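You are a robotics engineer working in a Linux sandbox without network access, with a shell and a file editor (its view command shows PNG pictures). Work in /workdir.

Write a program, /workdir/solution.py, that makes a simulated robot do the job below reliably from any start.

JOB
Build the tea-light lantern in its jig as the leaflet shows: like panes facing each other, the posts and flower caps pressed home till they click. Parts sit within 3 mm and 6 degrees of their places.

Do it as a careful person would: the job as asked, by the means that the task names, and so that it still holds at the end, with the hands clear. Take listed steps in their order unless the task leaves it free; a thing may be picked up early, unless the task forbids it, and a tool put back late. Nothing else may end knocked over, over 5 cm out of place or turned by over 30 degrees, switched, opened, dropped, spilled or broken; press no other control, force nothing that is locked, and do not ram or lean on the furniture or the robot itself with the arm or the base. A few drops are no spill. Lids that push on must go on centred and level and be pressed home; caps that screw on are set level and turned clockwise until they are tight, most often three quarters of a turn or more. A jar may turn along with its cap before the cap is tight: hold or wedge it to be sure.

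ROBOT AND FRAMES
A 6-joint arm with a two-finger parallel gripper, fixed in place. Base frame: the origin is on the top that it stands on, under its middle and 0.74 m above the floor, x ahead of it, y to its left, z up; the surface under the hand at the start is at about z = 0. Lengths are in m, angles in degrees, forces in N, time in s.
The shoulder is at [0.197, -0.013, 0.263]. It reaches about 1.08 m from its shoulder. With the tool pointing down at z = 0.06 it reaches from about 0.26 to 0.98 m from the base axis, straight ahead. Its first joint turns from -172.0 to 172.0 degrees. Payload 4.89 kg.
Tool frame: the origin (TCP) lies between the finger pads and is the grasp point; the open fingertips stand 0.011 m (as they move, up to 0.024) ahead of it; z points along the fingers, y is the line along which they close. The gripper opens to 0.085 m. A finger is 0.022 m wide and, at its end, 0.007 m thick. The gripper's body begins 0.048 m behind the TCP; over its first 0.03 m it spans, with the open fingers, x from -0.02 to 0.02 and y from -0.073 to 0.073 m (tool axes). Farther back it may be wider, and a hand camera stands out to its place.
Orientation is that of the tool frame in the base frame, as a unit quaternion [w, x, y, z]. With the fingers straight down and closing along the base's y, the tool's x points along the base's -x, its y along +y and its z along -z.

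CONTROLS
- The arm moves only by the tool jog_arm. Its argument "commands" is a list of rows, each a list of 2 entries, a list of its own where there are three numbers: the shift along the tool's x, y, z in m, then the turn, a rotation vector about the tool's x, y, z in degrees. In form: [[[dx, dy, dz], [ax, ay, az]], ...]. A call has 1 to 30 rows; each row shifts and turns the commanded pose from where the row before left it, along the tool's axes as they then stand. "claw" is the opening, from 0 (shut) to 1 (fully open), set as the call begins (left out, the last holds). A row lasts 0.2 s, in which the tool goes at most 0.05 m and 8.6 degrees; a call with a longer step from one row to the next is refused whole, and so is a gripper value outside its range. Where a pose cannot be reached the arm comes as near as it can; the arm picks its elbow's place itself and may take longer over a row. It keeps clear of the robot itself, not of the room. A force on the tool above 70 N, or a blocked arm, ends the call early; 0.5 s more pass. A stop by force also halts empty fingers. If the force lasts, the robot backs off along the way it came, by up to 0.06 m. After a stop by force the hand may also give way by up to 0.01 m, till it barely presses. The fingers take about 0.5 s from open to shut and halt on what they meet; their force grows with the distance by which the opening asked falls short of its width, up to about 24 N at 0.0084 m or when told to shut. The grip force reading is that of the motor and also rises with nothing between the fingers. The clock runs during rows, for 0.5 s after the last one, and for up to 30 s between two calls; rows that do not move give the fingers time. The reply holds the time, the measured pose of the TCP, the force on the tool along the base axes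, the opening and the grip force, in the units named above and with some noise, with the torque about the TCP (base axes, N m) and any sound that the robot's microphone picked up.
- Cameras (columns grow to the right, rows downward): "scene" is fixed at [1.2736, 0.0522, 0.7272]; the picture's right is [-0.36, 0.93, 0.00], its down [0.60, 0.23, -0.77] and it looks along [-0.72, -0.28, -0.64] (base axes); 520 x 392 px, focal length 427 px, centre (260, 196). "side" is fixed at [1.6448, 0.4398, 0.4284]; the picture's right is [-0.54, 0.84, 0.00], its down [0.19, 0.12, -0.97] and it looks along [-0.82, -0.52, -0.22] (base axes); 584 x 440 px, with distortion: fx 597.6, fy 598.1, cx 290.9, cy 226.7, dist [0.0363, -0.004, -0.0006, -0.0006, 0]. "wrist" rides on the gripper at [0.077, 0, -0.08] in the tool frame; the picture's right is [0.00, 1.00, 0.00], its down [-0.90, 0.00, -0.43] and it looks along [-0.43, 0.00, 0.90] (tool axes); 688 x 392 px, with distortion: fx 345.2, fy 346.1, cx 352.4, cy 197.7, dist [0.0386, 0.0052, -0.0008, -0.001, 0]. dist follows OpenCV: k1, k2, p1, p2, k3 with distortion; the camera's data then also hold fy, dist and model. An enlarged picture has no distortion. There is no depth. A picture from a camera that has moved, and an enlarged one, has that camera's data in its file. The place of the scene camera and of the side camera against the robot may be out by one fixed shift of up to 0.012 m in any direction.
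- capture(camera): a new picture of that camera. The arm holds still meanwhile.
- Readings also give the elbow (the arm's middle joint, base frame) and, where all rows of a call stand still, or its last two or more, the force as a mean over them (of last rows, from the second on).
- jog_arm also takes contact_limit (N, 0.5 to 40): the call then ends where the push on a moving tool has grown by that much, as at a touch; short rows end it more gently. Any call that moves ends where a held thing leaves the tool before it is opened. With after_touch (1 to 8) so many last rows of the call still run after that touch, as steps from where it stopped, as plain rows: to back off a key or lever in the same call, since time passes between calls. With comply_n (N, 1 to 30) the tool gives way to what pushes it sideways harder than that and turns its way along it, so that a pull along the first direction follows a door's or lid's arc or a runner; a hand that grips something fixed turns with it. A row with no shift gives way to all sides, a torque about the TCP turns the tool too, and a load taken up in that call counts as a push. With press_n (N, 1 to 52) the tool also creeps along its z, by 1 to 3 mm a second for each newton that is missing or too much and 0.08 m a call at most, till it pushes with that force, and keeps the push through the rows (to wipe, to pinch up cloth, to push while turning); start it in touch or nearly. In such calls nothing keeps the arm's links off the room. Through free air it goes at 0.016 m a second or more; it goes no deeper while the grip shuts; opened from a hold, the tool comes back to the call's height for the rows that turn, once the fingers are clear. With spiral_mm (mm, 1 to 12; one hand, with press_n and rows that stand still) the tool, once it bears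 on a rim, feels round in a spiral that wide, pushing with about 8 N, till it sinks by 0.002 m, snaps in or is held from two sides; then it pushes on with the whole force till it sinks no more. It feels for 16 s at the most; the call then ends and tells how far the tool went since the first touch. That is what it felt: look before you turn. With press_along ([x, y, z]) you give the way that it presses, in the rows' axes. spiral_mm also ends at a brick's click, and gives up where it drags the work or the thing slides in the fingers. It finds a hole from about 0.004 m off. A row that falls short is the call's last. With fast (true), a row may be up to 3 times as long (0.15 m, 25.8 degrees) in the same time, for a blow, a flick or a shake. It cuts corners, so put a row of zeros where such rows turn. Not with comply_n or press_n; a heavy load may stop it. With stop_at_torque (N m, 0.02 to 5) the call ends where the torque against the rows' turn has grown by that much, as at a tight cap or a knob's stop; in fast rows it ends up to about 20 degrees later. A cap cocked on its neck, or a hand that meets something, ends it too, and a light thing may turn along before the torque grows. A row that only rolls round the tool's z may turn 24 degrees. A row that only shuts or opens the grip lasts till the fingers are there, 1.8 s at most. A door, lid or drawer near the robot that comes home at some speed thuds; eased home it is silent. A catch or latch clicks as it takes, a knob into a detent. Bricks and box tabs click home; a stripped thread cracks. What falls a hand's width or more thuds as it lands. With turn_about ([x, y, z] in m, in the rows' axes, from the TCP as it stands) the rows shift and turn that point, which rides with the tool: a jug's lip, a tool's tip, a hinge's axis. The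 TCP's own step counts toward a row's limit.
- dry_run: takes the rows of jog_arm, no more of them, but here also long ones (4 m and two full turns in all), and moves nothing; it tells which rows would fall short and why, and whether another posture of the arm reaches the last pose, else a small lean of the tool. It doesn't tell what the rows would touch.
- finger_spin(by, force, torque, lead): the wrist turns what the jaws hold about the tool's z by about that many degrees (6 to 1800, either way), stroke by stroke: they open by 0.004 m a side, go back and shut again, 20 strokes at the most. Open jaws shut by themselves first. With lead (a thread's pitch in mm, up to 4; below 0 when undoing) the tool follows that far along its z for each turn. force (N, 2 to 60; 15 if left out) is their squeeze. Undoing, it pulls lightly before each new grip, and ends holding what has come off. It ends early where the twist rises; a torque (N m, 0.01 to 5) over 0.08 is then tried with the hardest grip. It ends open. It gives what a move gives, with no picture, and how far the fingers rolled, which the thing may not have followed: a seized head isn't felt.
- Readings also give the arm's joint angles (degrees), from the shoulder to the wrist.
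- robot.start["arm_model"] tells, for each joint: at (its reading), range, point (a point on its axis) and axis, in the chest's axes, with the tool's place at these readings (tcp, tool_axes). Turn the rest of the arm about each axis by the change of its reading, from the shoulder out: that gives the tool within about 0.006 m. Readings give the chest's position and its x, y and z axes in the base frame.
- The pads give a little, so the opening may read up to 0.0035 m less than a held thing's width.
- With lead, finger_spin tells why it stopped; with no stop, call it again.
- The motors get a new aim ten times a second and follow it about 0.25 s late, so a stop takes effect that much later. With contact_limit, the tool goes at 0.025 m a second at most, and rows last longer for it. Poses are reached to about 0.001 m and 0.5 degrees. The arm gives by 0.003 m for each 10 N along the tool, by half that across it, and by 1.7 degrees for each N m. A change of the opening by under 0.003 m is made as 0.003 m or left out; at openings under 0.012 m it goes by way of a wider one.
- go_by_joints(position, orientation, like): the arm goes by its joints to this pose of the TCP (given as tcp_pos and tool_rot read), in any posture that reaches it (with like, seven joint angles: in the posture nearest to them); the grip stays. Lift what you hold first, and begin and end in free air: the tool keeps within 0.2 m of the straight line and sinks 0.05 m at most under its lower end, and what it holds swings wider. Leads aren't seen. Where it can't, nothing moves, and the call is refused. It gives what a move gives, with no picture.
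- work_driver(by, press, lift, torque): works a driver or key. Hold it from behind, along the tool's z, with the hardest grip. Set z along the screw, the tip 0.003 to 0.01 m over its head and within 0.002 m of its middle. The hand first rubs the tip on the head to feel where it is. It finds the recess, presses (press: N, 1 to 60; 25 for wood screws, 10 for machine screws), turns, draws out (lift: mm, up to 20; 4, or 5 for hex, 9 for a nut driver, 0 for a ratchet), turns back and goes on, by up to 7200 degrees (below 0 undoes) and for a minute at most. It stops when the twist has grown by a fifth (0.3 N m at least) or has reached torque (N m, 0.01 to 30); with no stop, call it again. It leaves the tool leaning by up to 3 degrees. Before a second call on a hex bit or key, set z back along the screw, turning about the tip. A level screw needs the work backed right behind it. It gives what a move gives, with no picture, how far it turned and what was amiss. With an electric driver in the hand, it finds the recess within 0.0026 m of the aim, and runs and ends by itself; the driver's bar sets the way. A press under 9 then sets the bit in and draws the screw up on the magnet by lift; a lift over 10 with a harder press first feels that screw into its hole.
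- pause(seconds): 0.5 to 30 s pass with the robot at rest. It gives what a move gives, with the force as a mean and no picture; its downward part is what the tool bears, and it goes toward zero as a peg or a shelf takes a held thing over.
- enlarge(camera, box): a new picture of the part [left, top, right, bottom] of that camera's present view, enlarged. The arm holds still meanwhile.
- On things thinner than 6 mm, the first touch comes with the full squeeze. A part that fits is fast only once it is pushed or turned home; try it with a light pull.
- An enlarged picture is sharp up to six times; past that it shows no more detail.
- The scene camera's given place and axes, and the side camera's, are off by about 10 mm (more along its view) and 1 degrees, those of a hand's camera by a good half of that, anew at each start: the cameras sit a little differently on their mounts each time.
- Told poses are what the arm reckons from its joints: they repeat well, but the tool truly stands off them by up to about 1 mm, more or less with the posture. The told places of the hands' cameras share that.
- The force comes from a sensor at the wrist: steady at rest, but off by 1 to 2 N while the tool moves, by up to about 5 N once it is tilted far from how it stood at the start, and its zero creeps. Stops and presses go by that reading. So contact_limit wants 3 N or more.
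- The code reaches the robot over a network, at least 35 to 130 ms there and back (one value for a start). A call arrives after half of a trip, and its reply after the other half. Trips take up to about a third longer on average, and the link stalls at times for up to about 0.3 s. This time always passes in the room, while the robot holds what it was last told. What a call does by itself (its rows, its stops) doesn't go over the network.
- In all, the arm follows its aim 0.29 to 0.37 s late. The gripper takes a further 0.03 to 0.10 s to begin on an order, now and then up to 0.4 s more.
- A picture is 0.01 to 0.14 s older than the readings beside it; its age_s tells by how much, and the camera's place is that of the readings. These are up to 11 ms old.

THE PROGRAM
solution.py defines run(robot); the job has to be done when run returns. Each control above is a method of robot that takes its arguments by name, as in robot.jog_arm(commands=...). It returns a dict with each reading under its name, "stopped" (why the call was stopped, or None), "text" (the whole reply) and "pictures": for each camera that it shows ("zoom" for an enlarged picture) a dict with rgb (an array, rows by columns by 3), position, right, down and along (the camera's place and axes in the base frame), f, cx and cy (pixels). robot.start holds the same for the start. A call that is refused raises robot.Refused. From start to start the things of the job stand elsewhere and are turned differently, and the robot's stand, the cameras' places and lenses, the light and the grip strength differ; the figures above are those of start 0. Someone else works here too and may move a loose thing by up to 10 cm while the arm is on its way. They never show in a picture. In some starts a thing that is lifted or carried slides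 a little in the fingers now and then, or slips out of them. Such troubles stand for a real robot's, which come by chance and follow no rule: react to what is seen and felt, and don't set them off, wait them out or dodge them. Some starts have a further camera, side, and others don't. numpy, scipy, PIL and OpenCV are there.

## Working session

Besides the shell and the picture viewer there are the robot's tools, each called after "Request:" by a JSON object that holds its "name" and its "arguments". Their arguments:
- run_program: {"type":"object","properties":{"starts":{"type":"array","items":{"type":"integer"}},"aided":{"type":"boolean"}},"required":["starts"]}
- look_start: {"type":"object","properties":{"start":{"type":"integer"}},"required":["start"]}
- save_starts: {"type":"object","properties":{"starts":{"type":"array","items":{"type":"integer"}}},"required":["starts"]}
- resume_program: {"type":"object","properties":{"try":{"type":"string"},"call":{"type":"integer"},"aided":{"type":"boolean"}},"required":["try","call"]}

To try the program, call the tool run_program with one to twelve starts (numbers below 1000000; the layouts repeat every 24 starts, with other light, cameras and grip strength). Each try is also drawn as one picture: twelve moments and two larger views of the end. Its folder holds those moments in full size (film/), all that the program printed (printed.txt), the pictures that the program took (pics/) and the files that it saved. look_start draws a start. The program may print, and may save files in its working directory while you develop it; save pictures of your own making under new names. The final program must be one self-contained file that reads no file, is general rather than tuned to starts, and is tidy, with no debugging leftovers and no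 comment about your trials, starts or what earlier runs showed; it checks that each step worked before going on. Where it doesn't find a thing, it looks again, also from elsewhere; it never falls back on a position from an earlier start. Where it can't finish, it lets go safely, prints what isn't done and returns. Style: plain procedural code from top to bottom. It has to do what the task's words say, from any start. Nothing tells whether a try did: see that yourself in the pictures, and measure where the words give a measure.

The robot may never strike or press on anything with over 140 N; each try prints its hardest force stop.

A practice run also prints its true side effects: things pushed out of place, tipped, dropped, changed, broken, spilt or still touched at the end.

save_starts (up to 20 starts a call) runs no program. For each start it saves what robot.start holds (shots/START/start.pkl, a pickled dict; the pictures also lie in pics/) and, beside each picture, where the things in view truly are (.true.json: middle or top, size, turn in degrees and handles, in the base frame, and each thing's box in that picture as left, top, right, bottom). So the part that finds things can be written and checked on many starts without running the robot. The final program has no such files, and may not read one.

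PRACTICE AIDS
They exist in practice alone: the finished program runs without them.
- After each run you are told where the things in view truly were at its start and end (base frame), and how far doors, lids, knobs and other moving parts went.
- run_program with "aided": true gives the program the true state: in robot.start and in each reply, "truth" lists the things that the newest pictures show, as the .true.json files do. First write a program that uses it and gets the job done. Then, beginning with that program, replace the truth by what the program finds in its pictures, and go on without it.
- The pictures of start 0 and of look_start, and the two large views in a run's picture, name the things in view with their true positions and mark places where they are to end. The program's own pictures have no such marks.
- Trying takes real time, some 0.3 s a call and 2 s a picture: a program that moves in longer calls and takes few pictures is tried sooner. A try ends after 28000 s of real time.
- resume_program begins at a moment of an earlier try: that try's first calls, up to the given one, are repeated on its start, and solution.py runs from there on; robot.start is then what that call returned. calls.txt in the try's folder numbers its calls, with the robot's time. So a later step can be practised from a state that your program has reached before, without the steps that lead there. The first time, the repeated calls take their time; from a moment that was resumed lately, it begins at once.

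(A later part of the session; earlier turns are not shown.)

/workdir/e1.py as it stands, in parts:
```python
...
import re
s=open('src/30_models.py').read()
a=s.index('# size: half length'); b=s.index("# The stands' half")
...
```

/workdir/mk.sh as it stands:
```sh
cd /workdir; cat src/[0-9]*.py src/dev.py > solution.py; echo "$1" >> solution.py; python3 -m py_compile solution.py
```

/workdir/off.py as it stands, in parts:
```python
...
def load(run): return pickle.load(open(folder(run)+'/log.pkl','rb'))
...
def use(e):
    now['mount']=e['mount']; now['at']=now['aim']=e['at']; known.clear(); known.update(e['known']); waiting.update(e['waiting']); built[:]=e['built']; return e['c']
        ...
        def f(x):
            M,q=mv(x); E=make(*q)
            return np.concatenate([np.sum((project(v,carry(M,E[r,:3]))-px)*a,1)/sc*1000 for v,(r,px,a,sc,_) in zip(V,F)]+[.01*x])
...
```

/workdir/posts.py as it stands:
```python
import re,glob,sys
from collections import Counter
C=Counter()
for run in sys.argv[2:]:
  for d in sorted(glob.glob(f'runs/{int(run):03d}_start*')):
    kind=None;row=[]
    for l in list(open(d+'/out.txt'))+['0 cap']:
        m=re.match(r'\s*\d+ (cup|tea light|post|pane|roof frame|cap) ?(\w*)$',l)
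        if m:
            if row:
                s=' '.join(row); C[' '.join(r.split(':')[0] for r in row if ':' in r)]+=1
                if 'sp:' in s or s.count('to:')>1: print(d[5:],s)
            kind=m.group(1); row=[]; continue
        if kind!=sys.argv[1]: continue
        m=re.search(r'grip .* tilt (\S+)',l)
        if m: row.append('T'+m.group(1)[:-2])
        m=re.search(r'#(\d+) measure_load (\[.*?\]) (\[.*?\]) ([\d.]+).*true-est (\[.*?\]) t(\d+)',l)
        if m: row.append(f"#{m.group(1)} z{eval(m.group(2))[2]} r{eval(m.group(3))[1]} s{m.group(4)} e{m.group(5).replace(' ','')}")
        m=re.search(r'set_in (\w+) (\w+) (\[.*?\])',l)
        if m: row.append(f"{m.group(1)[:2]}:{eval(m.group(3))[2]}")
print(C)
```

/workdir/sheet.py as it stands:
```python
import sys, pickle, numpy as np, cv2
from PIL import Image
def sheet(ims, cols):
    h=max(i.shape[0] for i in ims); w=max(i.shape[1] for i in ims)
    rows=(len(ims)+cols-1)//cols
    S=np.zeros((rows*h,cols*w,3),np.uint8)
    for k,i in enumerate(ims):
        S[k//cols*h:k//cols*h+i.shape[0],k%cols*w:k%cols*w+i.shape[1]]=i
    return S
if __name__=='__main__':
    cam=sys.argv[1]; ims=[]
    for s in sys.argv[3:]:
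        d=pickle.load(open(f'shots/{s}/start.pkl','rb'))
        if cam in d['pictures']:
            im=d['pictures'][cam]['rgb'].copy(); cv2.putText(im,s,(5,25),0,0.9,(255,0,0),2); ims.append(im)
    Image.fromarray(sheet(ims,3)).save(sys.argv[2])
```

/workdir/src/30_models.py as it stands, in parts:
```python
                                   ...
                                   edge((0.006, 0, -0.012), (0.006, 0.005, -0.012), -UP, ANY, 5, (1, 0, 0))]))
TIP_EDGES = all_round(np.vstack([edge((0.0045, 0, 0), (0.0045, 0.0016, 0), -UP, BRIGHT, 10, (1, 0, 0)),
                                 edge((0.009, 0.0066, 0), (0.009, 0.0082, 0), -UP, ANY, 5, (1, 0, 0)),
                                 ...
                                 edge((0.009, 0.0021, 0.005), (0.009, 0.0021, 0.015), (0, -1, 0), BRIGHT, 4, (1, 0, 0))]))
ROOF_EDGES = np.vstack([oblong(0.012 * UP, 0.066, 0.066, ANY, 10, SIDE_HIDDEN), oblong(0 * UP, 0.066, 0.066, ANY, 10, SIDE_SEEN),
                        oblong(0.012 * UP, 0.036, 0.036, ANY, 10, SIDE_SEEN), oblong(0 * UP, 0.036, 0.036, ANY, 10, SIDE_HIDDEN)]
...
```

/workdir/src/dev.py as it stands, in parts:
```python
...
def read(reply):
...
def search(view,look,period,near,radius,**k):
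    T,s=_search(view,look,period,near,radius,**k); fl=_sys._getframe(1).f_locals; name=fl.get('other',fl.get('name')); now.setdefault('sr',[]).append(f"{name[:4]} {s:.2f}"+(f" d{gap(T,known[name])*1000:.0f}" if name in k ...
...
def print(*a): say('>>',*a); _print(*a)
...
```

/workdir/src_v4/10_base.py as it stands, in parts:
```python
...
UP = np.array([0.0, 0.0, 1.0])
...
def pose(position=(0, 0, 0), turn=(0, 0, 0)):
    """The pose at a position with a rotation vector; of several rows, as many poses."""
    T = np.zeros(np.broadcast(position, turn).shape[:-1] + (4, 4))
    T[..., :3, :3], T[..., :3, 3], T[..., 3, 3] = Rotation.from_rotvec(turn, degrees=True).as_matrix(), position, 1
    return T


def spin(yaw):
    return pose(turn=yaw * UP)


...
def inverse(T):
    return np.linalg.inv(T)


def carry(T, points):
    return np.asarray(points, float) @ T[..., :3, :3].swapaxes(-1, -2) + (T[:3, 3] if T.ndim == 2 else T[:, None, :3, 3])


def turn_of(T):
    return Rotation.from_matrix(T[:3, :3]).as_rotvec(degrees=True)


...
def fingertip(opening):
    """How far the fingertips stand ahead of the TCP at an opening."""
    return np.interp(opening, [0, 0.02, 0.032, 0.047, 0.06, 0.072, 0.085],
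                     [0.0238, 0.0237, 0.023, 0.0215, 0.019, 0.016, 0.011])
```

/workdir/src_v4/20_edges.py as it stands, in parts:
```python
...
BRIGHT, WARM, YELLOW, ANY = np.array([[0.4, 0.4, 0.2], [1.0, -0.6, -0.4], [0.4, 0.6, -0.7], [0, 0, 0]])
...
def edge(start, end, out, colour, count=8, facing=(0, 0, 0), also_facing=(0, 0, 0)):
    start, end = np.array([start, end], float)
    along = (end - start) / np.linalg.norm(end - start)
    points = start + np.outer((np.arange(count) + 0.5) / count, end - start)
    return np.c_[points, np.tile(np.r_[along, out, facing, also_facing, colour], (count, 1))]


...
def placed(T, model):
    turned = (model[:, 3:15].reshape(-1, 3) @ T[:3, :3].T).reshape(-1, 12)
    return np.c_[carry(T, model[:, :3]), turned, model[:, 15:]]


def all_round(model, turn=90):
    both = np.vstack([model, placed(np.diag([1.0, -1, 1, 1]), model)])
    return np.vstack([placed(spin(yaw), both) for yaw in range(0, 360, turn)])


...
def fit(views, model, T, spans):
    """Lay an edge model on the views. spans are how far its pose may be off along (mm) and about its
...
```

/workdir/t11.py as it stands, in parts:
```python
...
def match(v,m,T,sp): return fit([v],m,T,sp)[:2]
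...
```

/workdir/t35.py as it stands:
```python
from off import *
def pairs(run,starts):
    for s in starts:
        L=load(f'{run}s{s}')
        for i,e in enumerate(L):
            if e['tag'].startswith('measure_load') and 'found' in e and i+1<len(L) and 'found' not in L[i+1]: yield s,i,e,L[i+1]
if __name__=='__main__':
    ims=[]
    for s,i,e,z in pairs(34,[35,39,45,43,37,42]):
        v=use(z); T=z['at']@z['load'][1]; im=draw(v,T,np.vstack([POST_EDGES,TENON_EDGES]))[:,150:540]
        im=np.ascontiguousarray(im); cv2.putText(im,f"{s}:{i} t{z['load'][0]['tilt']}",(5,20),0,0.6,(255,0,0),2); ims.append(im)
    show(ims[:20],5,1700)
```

```bash
cd /workdir && python3 off.py 3 35s57:35 38 41 && cat > t38.py <<'E'
from off import *
import re
rows=[]
for d in sorted(glob.glob('runs/035_start*')):
    L=pickle.load(open(d+'/log.pkl','rb')); kind=None; e=None
    for l in open(d+'/out.txt'):
        m=re.match(r'\s*\d+ (cup|tea light|post|pane|roof frame|cap) ?(\w*)$',l)
        if m: kind=m.group(1)
        m=re.search(r'#(\d+) measure_load',l)
        if m: e=L[int(m.group(1))]; first=True
        m=re.search(r'set_in (\w+) (\w+) (\[.*?\]) \S+ (\[.*?\])',l)
        if m and kind=='post':
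            yaw=np.degrees(np.arctan2(-e['at'][0,1],e['at'][1,1])); R=spin(yaw)[:3,:3]
            p=R.T@e['known']['foot'][:3,:3]@eval(m.group(3)); f=R.T@eval(m.group(4))
            print(d[-2:],e['load'][0]['tilt'],m.group(1),p.round(1),f.round(1),end=' | ' if p[2]>4 else '\n') if first else print(m.group(1),p.round(1),f.round(1),end=' | ' if p[2]>4 else '\n'); first=False
E
python3 t38.py | sed 's/  */ /g' | cut -c1-230
```

```text
t3 0.0 touch [ 0.5 0.9 10.6] [ 0.5 -0.4 0.4] | 8 [ 0.5 0.9 10.6] [ 0.9 -1.2 7.4] | 8 [ 0.5 0.9 10.6] [ 0.6 -1. 7.6] | spiral [-0.6 1. 1.1] [0.2 0. 1.6]
t3 0.0 touch [ 0.4 0.2 10.4] [-0. -0.3 1. ] | 8 [ 0.5 0.2 10.4] [-1.4 -0.3 7.7] | 8 [0.2 0.2 1.8] [ 0.5 -0.1 0.5]
t3 0.0 touch [ 0.5 -0.5 0.7] [ 0. -0.1 1.6]
t3 10.0 touch [0.4 0.2 9.9] [ 0.1 0. -0.3] | 8 [0.9 0.2 1. ] [-2.7 -0.1 8.4]
47 0.0 touch [ 0.1 -0.2 10. ] [ 0.6 -0.6 0.8] | 8 [ 0.1 -0.2 10. ] [ 2.5 -1.3 7.8] | 8 [-0.1 -0.1 9.9] [ 2.4 -1.1 7.7] | spiral [-1.4 0.8 0.7] [-0.1 0.4 1. ]
47 10.0 touch [-0.1 0.4 1.1] [-0.4 -0.7 2.2]
47 20.0 touch [-0.7 -0.3 10.7] [-0.8 -0.9 1.2] | 8 [-0.8 -0.3 10.6] [ 0.3 -1. 6.2] | 8 [-0.4 -0.3 10.3] [ 0.5 -1.2 8.5] | spiral [-1. 0.4 0.7] [ 0. -0.6 0.7]
47 -20.0 touch [ 0.7 0.1 -0.2] [0.9 0.6 1.1]
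49 0.0 touch [ 0.1 -0.3 9.8] [ 0.2 -0.2 -0.5] | 8 [ 0.2 -0.7 0.8] [-0.8 0.5 7.3]
49 0.0 touch [ 0.1 -0.5 1.7] [0.3 0.1 1.1]
49 0.0 touch [ 0.3 0.1 10.1] [ 0.5 -0.3 0.9] | 8 [0.1 0.6 1.9] [ 0.5 -0.1 0.1]
49 0.0 touch [-0.2 0.2 9.7] [ 0.2 -0.1 -0.1] | 8 [-0.2 -0.1 0.8] [1.5 1.1 6.5]
50 0.0 touch [-0.1 -0.3 10.2] [-0.5 0.3 0.1] | 8 [-0.1 0.1 1.2] [0. 0.2 1.9]
50 0.0 touch [-0.3 -0.3 10.5] [ 0.6 -1. 1.1] | 8 [-0.3 -0.2 10.5] [-0.1 0.2 6.8] | 8 [-0.2 -0.2 10.4] [-0.4 0.4 6.8] | spiral [-0.2 -0.3 1. ] [ 0.2 -0.2 1.8]
50 -10.0 touch [-1. 0.1 10.5] [ 0.1 -0.1 0.4] | 8 [-0.5 0.1 0.8] [-0.1 -0.6 2.4]
50 -20.0 touch [ 0.6 -0.3 10.6] [0. 0.6 1. ] | 8 [-0.1 -0.3 6.9] [0.2 0.3 0.8] | 8 [ 0.2 -0.2 1.3] [-0.4 0.9 3.3]
52 0.0 touch [ 0.6 -0.3 0.9] [ 0.2 -0.1 1.6]
52 0.0 touch [ 0.2 -0.3 10.2] [-0.3 0.2 0.7] | 8 [-0.4 -0.7 1.6] [ 0.3 -0.1 1.1]
52 0.0 touch [0.5 0.2 1.2] [-0.1 -0.3 1.5]
52 -10.0 touch [-0. 0.1 9.7] [-0.4 0.4 -0.6] | 8 [-0.4 -0.3 0.3] [-0.7 1.2 6.9]
54 0.0 touch [-0.1 -0.5 9.7] [ 0.1 -0.1 -0.7] | 8 [ 0.2 -0.4 0.2] [-1.1 -0.4 5. ]
54 0.0 touch [-0.3 0.1 1.1] [0. 0. 0.8]
54 10.0 touch [0.6 0.5 0.8] [-0.4 -0.4 0.4]
54 20.0 touch [-0.1 -0.3 10.3] [-0.1 0.1 -2. ] | 8 [-0.4 0.2 0.9] [ 0.9 -2.4 9.1]
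57 0.0 touch [ 0.4 -0.2 10.1] [-0.4 0.8 0.5] | 8 [ 0.5 -0.4 10.1] [-2.1 2. 7. ] | 8 [ 0.5 -0.3 4.7] [-0.5 0.3 -0.2] | spiral [ 0.8 -0. -0.5] [-3.7 -1.2 7.3]
57 0.0 touch [ 0.8 -0.1 0.6] [-1. 0.7 1. ]
57 -10.0 touch [-0.5 0.1 1.8] [-1.3 0.5 0.9]
57 -20.0 touch [-0.1 -0.6 11.1] [-1.1 -1.3 0.9] | 8 [-0. -0.5 11. ] [-2.6 -2.3 8.1] | 8 [ 0.1 -0.5 11. ] [-2.3 -2.3 7.9] | spiral [-0.9 1.4 10. ] [-4.4 -3.7 8.9] | 57 -20.0 touch [ 0.4 -0.5 10.9] [-1.5 -0.5 0.4] | 8 [ 0.4 -0.3 10.
60 0.0 touch [ 0.1 -0.1 1.2] [0. 0.3 0.8]
60 0.0 touch [ 0.4 -0.4 10.5] [ 0.2 0.2 -0.9] | 8 [ 0.5 -0.4 0.7] [-0.7 0.4 4.8]
60 0.0 touch [0.1 0.4 0.6] [-0.3 0.3 0.7]
60 0.0 touch [0. 0. 1.4] [0. 0.3 0.7]
```

View /workdir/pics/a.png

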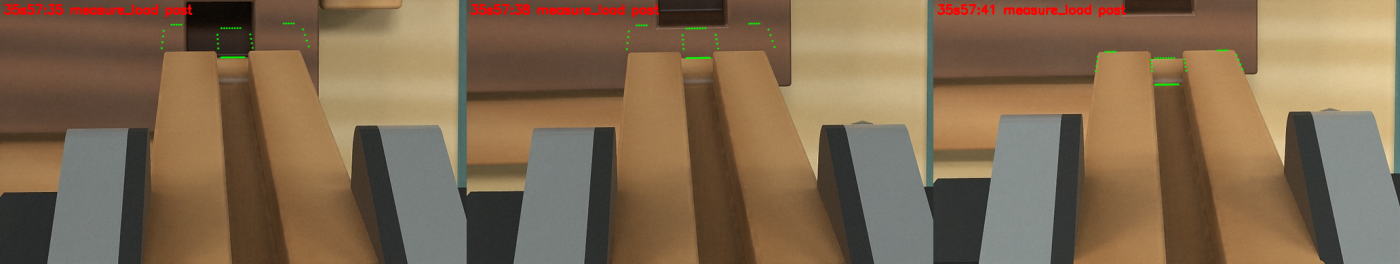

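```bash
cd /workdir && cat > t39.py <<'E'
from t35 import *
F=(1,0,0)
def tip(ng,ns,nt,no,ni,gc=BRIGHT,y0=.0066,zs=.015,band=0):
    L=[edge((.0045,0,0),(.0045,.0016,0),-UP,gc,ng,F),
       edge((.009,y0,0),(.009,.0082,0),-UP,ANY,ns,F),
       edge((.006,0,-.0111),(.006,.0015,-.0111),-UP,ANY,nt,F),
       edge((.009,.009,.001),(.009,.009,zs),(0,1,0),ANY,no,F),
       edge((.009,.0021,.002),(.009,.0021,zs),(0,-1,0),BRIGHT,ni,F)]
    if band: L.append(edge((.0058,0,0),(.0058,.0016,0),-UP,-BRIGHT,band,F))
    return all_round(np.vstack(L))
cases=[]
for s,i,e,z in pairs(34,[35,39,45,43,37,42,44,41]): cases.append((f'34s{s}:{i+1}',z,z['load'],e))
for s in (3,47,49,50,52,54,57,60):
    L=load(f'35s{s}')
    for i,z in enumerate(L):
        if z['tag']=='measure_load post' and z['free'][2]==0: cases.append((f'35s{s}:{i}',z,z['load'],L[i-1]))
models={'old':tip(10,5,4,4,4),'a':tip(5,8,4,4,4),'b':tip(5,8,3,6,6,y0=.003,zs=.008),'c':tip(4,8,3,6,6,ANY,y0=.003,zs=.008),'d':tip(4,8,3,6,6,y0=.003,zs=.008,band=3),'e':tip(5,10,3,6,6,y0=.005,zs=.008,band=3)}
res={}
for name,z,(hold,held),e in cases:
    v=use(z)
    pivot=pose(carry(inverse(held),(fingertip(hold["width"])-hold["inset"])*UP)); B=z['at']@held@pivot
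    for k,M in models.items():
        rng=np.random.default_rng(0); M=placed(inverse(pivot),M)
        res[name,k]=[(turn_of(inverse(B)@G)[1],sh) for G,sh,_ in (fit([v],M,B@pose(turn=(rng.normal()*.15,d,0)),(0,0,0,.4,3.5,0)) for d in (0,-2,-1.1,1.1,2))]
for k in models:
    bad=[];sd=[];sh=[]
    for name,*_ in cases:
        ref=np.median([a for kk in models for a,_ in res[name,kk]]); n=sum(abs(a-ref)>.3 for a,_ in res[name,k]); sd+=[a-ref for a,_ in res[name,k] if abs(a-ref)<.3]; sh.append(res[name,k][0][1])
        if n: bad.append(f'{name}x{n}')
    print(k,bad,np.std(sd).round(3),np.min(sh).round(2))
print([ (n,round(np.median([a for kk in models for a,_ in res[n,kk]]),2)) for n,*_ in cases if n.startswith('35s57')])
E
python3 t39.py
```

```text
old ['34s39:34x1', '35s47:27x1', '35s50:15x1', '35s52:35x1', '35s57:35x3', '35s57:38x2', '35s57:41x1'] 0.007 0.52
a ['35s47:27x1', '35s50:15x1'] 0.005 0.64
b ['34s39:34x1', '35s47:27x1', '35s50:15x1', '35s52:35x3'] 0.003 0.29
c ['34s41:60x1', '34s41:66x5', '35s47:27x1', '35s49:16x3', '35s50:15x1', '35s52:35x3'] 0.003 0.3
d ['35s47:27x1'] 0.006 0.54
e ['34s41:60x1', '35s47:27x1'] 0.006 0.62
[('35s57:17', np.float64(-1.5)), ('35s57:23', np.float64(0.0)), ('35s57:29', np.float64(0.03)), ('35s57:35', np.float64(0.06)), ('35s57:38', np.float64(0.01)), ('35s57:41', np.float64(0.04))]
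```

```bash
cd /workdir && python3 - <<'E'
from ed import *
import re
s=open('src/30_models.py').read()
a=s.index('TIP_EDGES ='); b=s.index('ROOF_EDGES =')
s=s[:a]+'''TIP_EDGES = all_round(np.vstack([edge((0.0045, 0, 0), (0.0045, 0.0016, 0), -UP, BRIGHT, 4, (1, 0, 0)),
                                 edge((0.0058, 0, 0), (0.0058, 0.0016, 0), -UP, -BRIGHT, 3, (1, 0, 0)),
                                 edge((0.009, 0.003, 0), (0.009, 0.0082, 0), -UP, ANY, 8, (1, 0, 0)),
                                 edge((0.006, 0, -0.0111), (0.006, 0.0015, -0.0111), -UP, ANY, 3, (1, 0, 0)),
                                 edge((0.009, 0.009, 0.001), (0.009, 0.009, 0.008), (0, 1, 0), ANY, 6, (1, 0, 0)),
                                 edge((0.009, 0.0021, 0.002), (0.009, 0.0021, 0.008), (0, -1, 0), BRIGHT, 6, (1, 0, 0))]))
'''+s[b:]
open('src/30_models.py','w').write(s)
E
cat t31.py; python3 t31.py 35s52:48 35s60:45; python3 posts.py pane 35; grep -h "set_in\|is_seated" runs/035_start{3,47,49}/out.txt | tail -22 | cut -c1-130
```

```text
from off import *
def views_at(L,n):
    S=[e for e in L]; e=S[n]; use(e); return e,[S[k]['c'] for k in range(n-e.get('nviews',3)+1,n+1)]
if __name__=='__main__':
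    ims=[]
    for a in sys.argv[1:]:
        r,n=a.split(':'); e,V=views_at(load(r),int(n))
        for v in V:
            m=colour_maps(v); im=v['rgb'].copy(); ims.append(im)
        ims.append(np.uint8(255*np.stack([m['post'],m['dark'],m['wood']],-1)))
    show(ims,4,1800)
Counter({'to': 18, '': 2})
  468    set_in touch False [-0.2, -0.2, 28.9] 135.7 [0.9, -4.9, 4.4]
  474   #73 is_seated [0.0, 0.0, 0.0] [0.0, 0.0, 0.8] 1.00 
   68    set_in touch True [0.1, -0.3, 9.8] 121.4 [0.2, -0.2, -0.5]
   70    set_in 8 False [0.2, -0.7, 0.8] 112.4 [-0.8, 0.5, 7.3]
   75   #18 is_seated [0.2, -0.6, 0.0] [0.0, 0.0, -0.0] 0.96 
  102    set_in touch True [0.1, -0.5, 1.7] 113.1 [0.3, 0.1, 1.1]
  106   #24 is_seated [0.5, -0.3, 0.0] [0.0, 0.0, 0.0] 0.93 
  133    set_in touch True [0.3, 0.1, 10.1] 121.2 [0.5, -0.3, 0.9]
  134    set_in 8 False [0.1, 0.6, 1.9] 113.0 [0.5, -0.1, 0.1]
  138   #30 is_seated [0.0, 0.5, 0.0] [0.0, 0.0, 0.0] 0.96 
  166    set_in touch True [-0.2, -0.2, 9.7] 122.0 [0.1, 0.2, -0.1]
  167    set_in 8 False [0.1, -0.2, 0.8] 113.1 [-1.1, 1.5, 6.5]
  172   #36 is_seated [-0.5, -0.2, 0.0] [0.0, 0.0, 0.0] 0.87 
  205   #41 is_seated [0.0, 5.0, 0.0] [0.0, 0.0, 0.2] 0.07 
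  337    set_in touch True [0.4, -0.5, 30.7] 140.0 [1.0, 0.3, 0.4]
  346   #67 is_seated [0.0, 0.1, 0.0] [0.0, 0.0, 0.2] 1.00 
  371    set_in touch True [0.2, -0.1, -0.4] 110.8 [-0.3, 0.2, 1.0]
  375   #72 is_seated [-0.0, -0.4, 0.0] [0.0, 0.0, -0.3] 1.00 
  401   #77 is_seated [0.0, 0.8, 0.0] [0.0, 0.0, 0.1] 0.39 
  458   #84 is_seated [0.0, -0.0, 0.0] [0.0, 0.0, 0.2] 0.39 
  515    set_in touch False [0.0, -0.2, 28.4] 136.1 [3.4, 1.5, 3.7]
  522   #92 is_seated [-0.0, 0.1, 0.0] [0.0, 0.0, 0.1] 1.00 
```

View /workdir/pics/a.png

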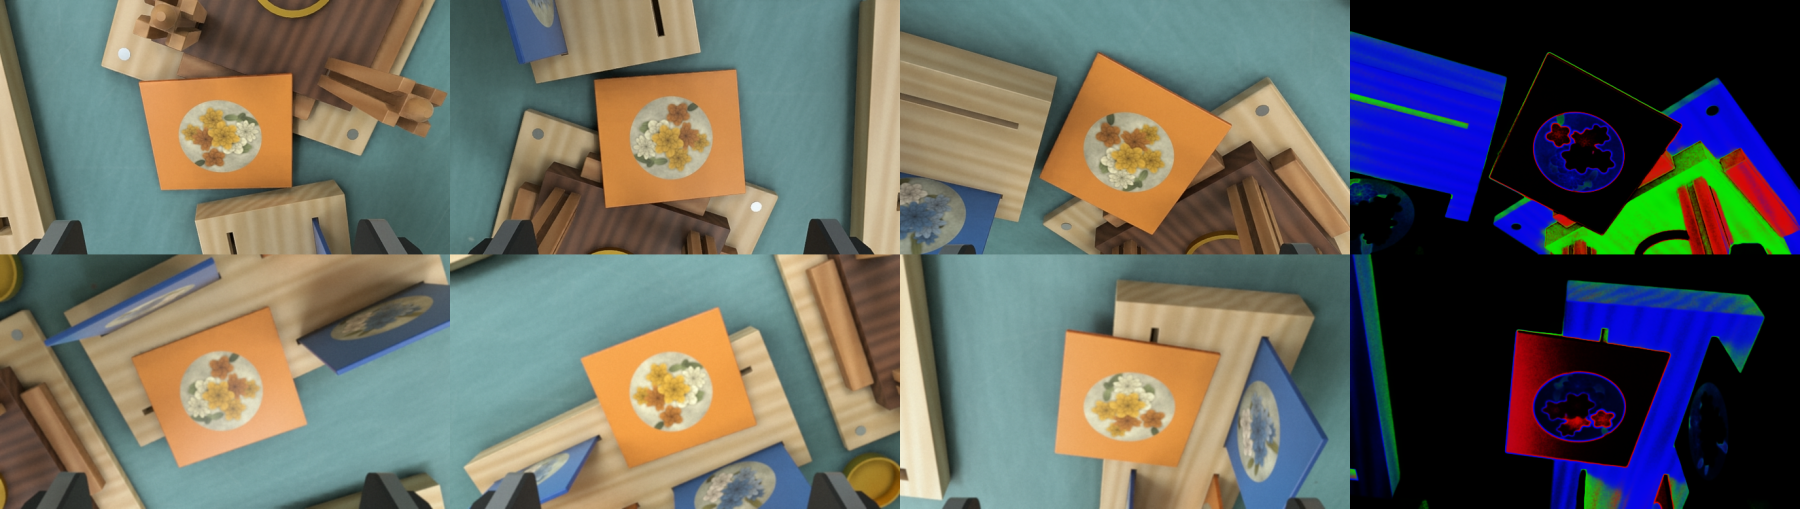

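```bash
cd /workdir && bash mk.sh; tail -2 solution.py | cut -c1-80
```

```text
        pickle.dump([e for e in LOG if 'c' in e],open('log.pkl','wb')); open('ou
```

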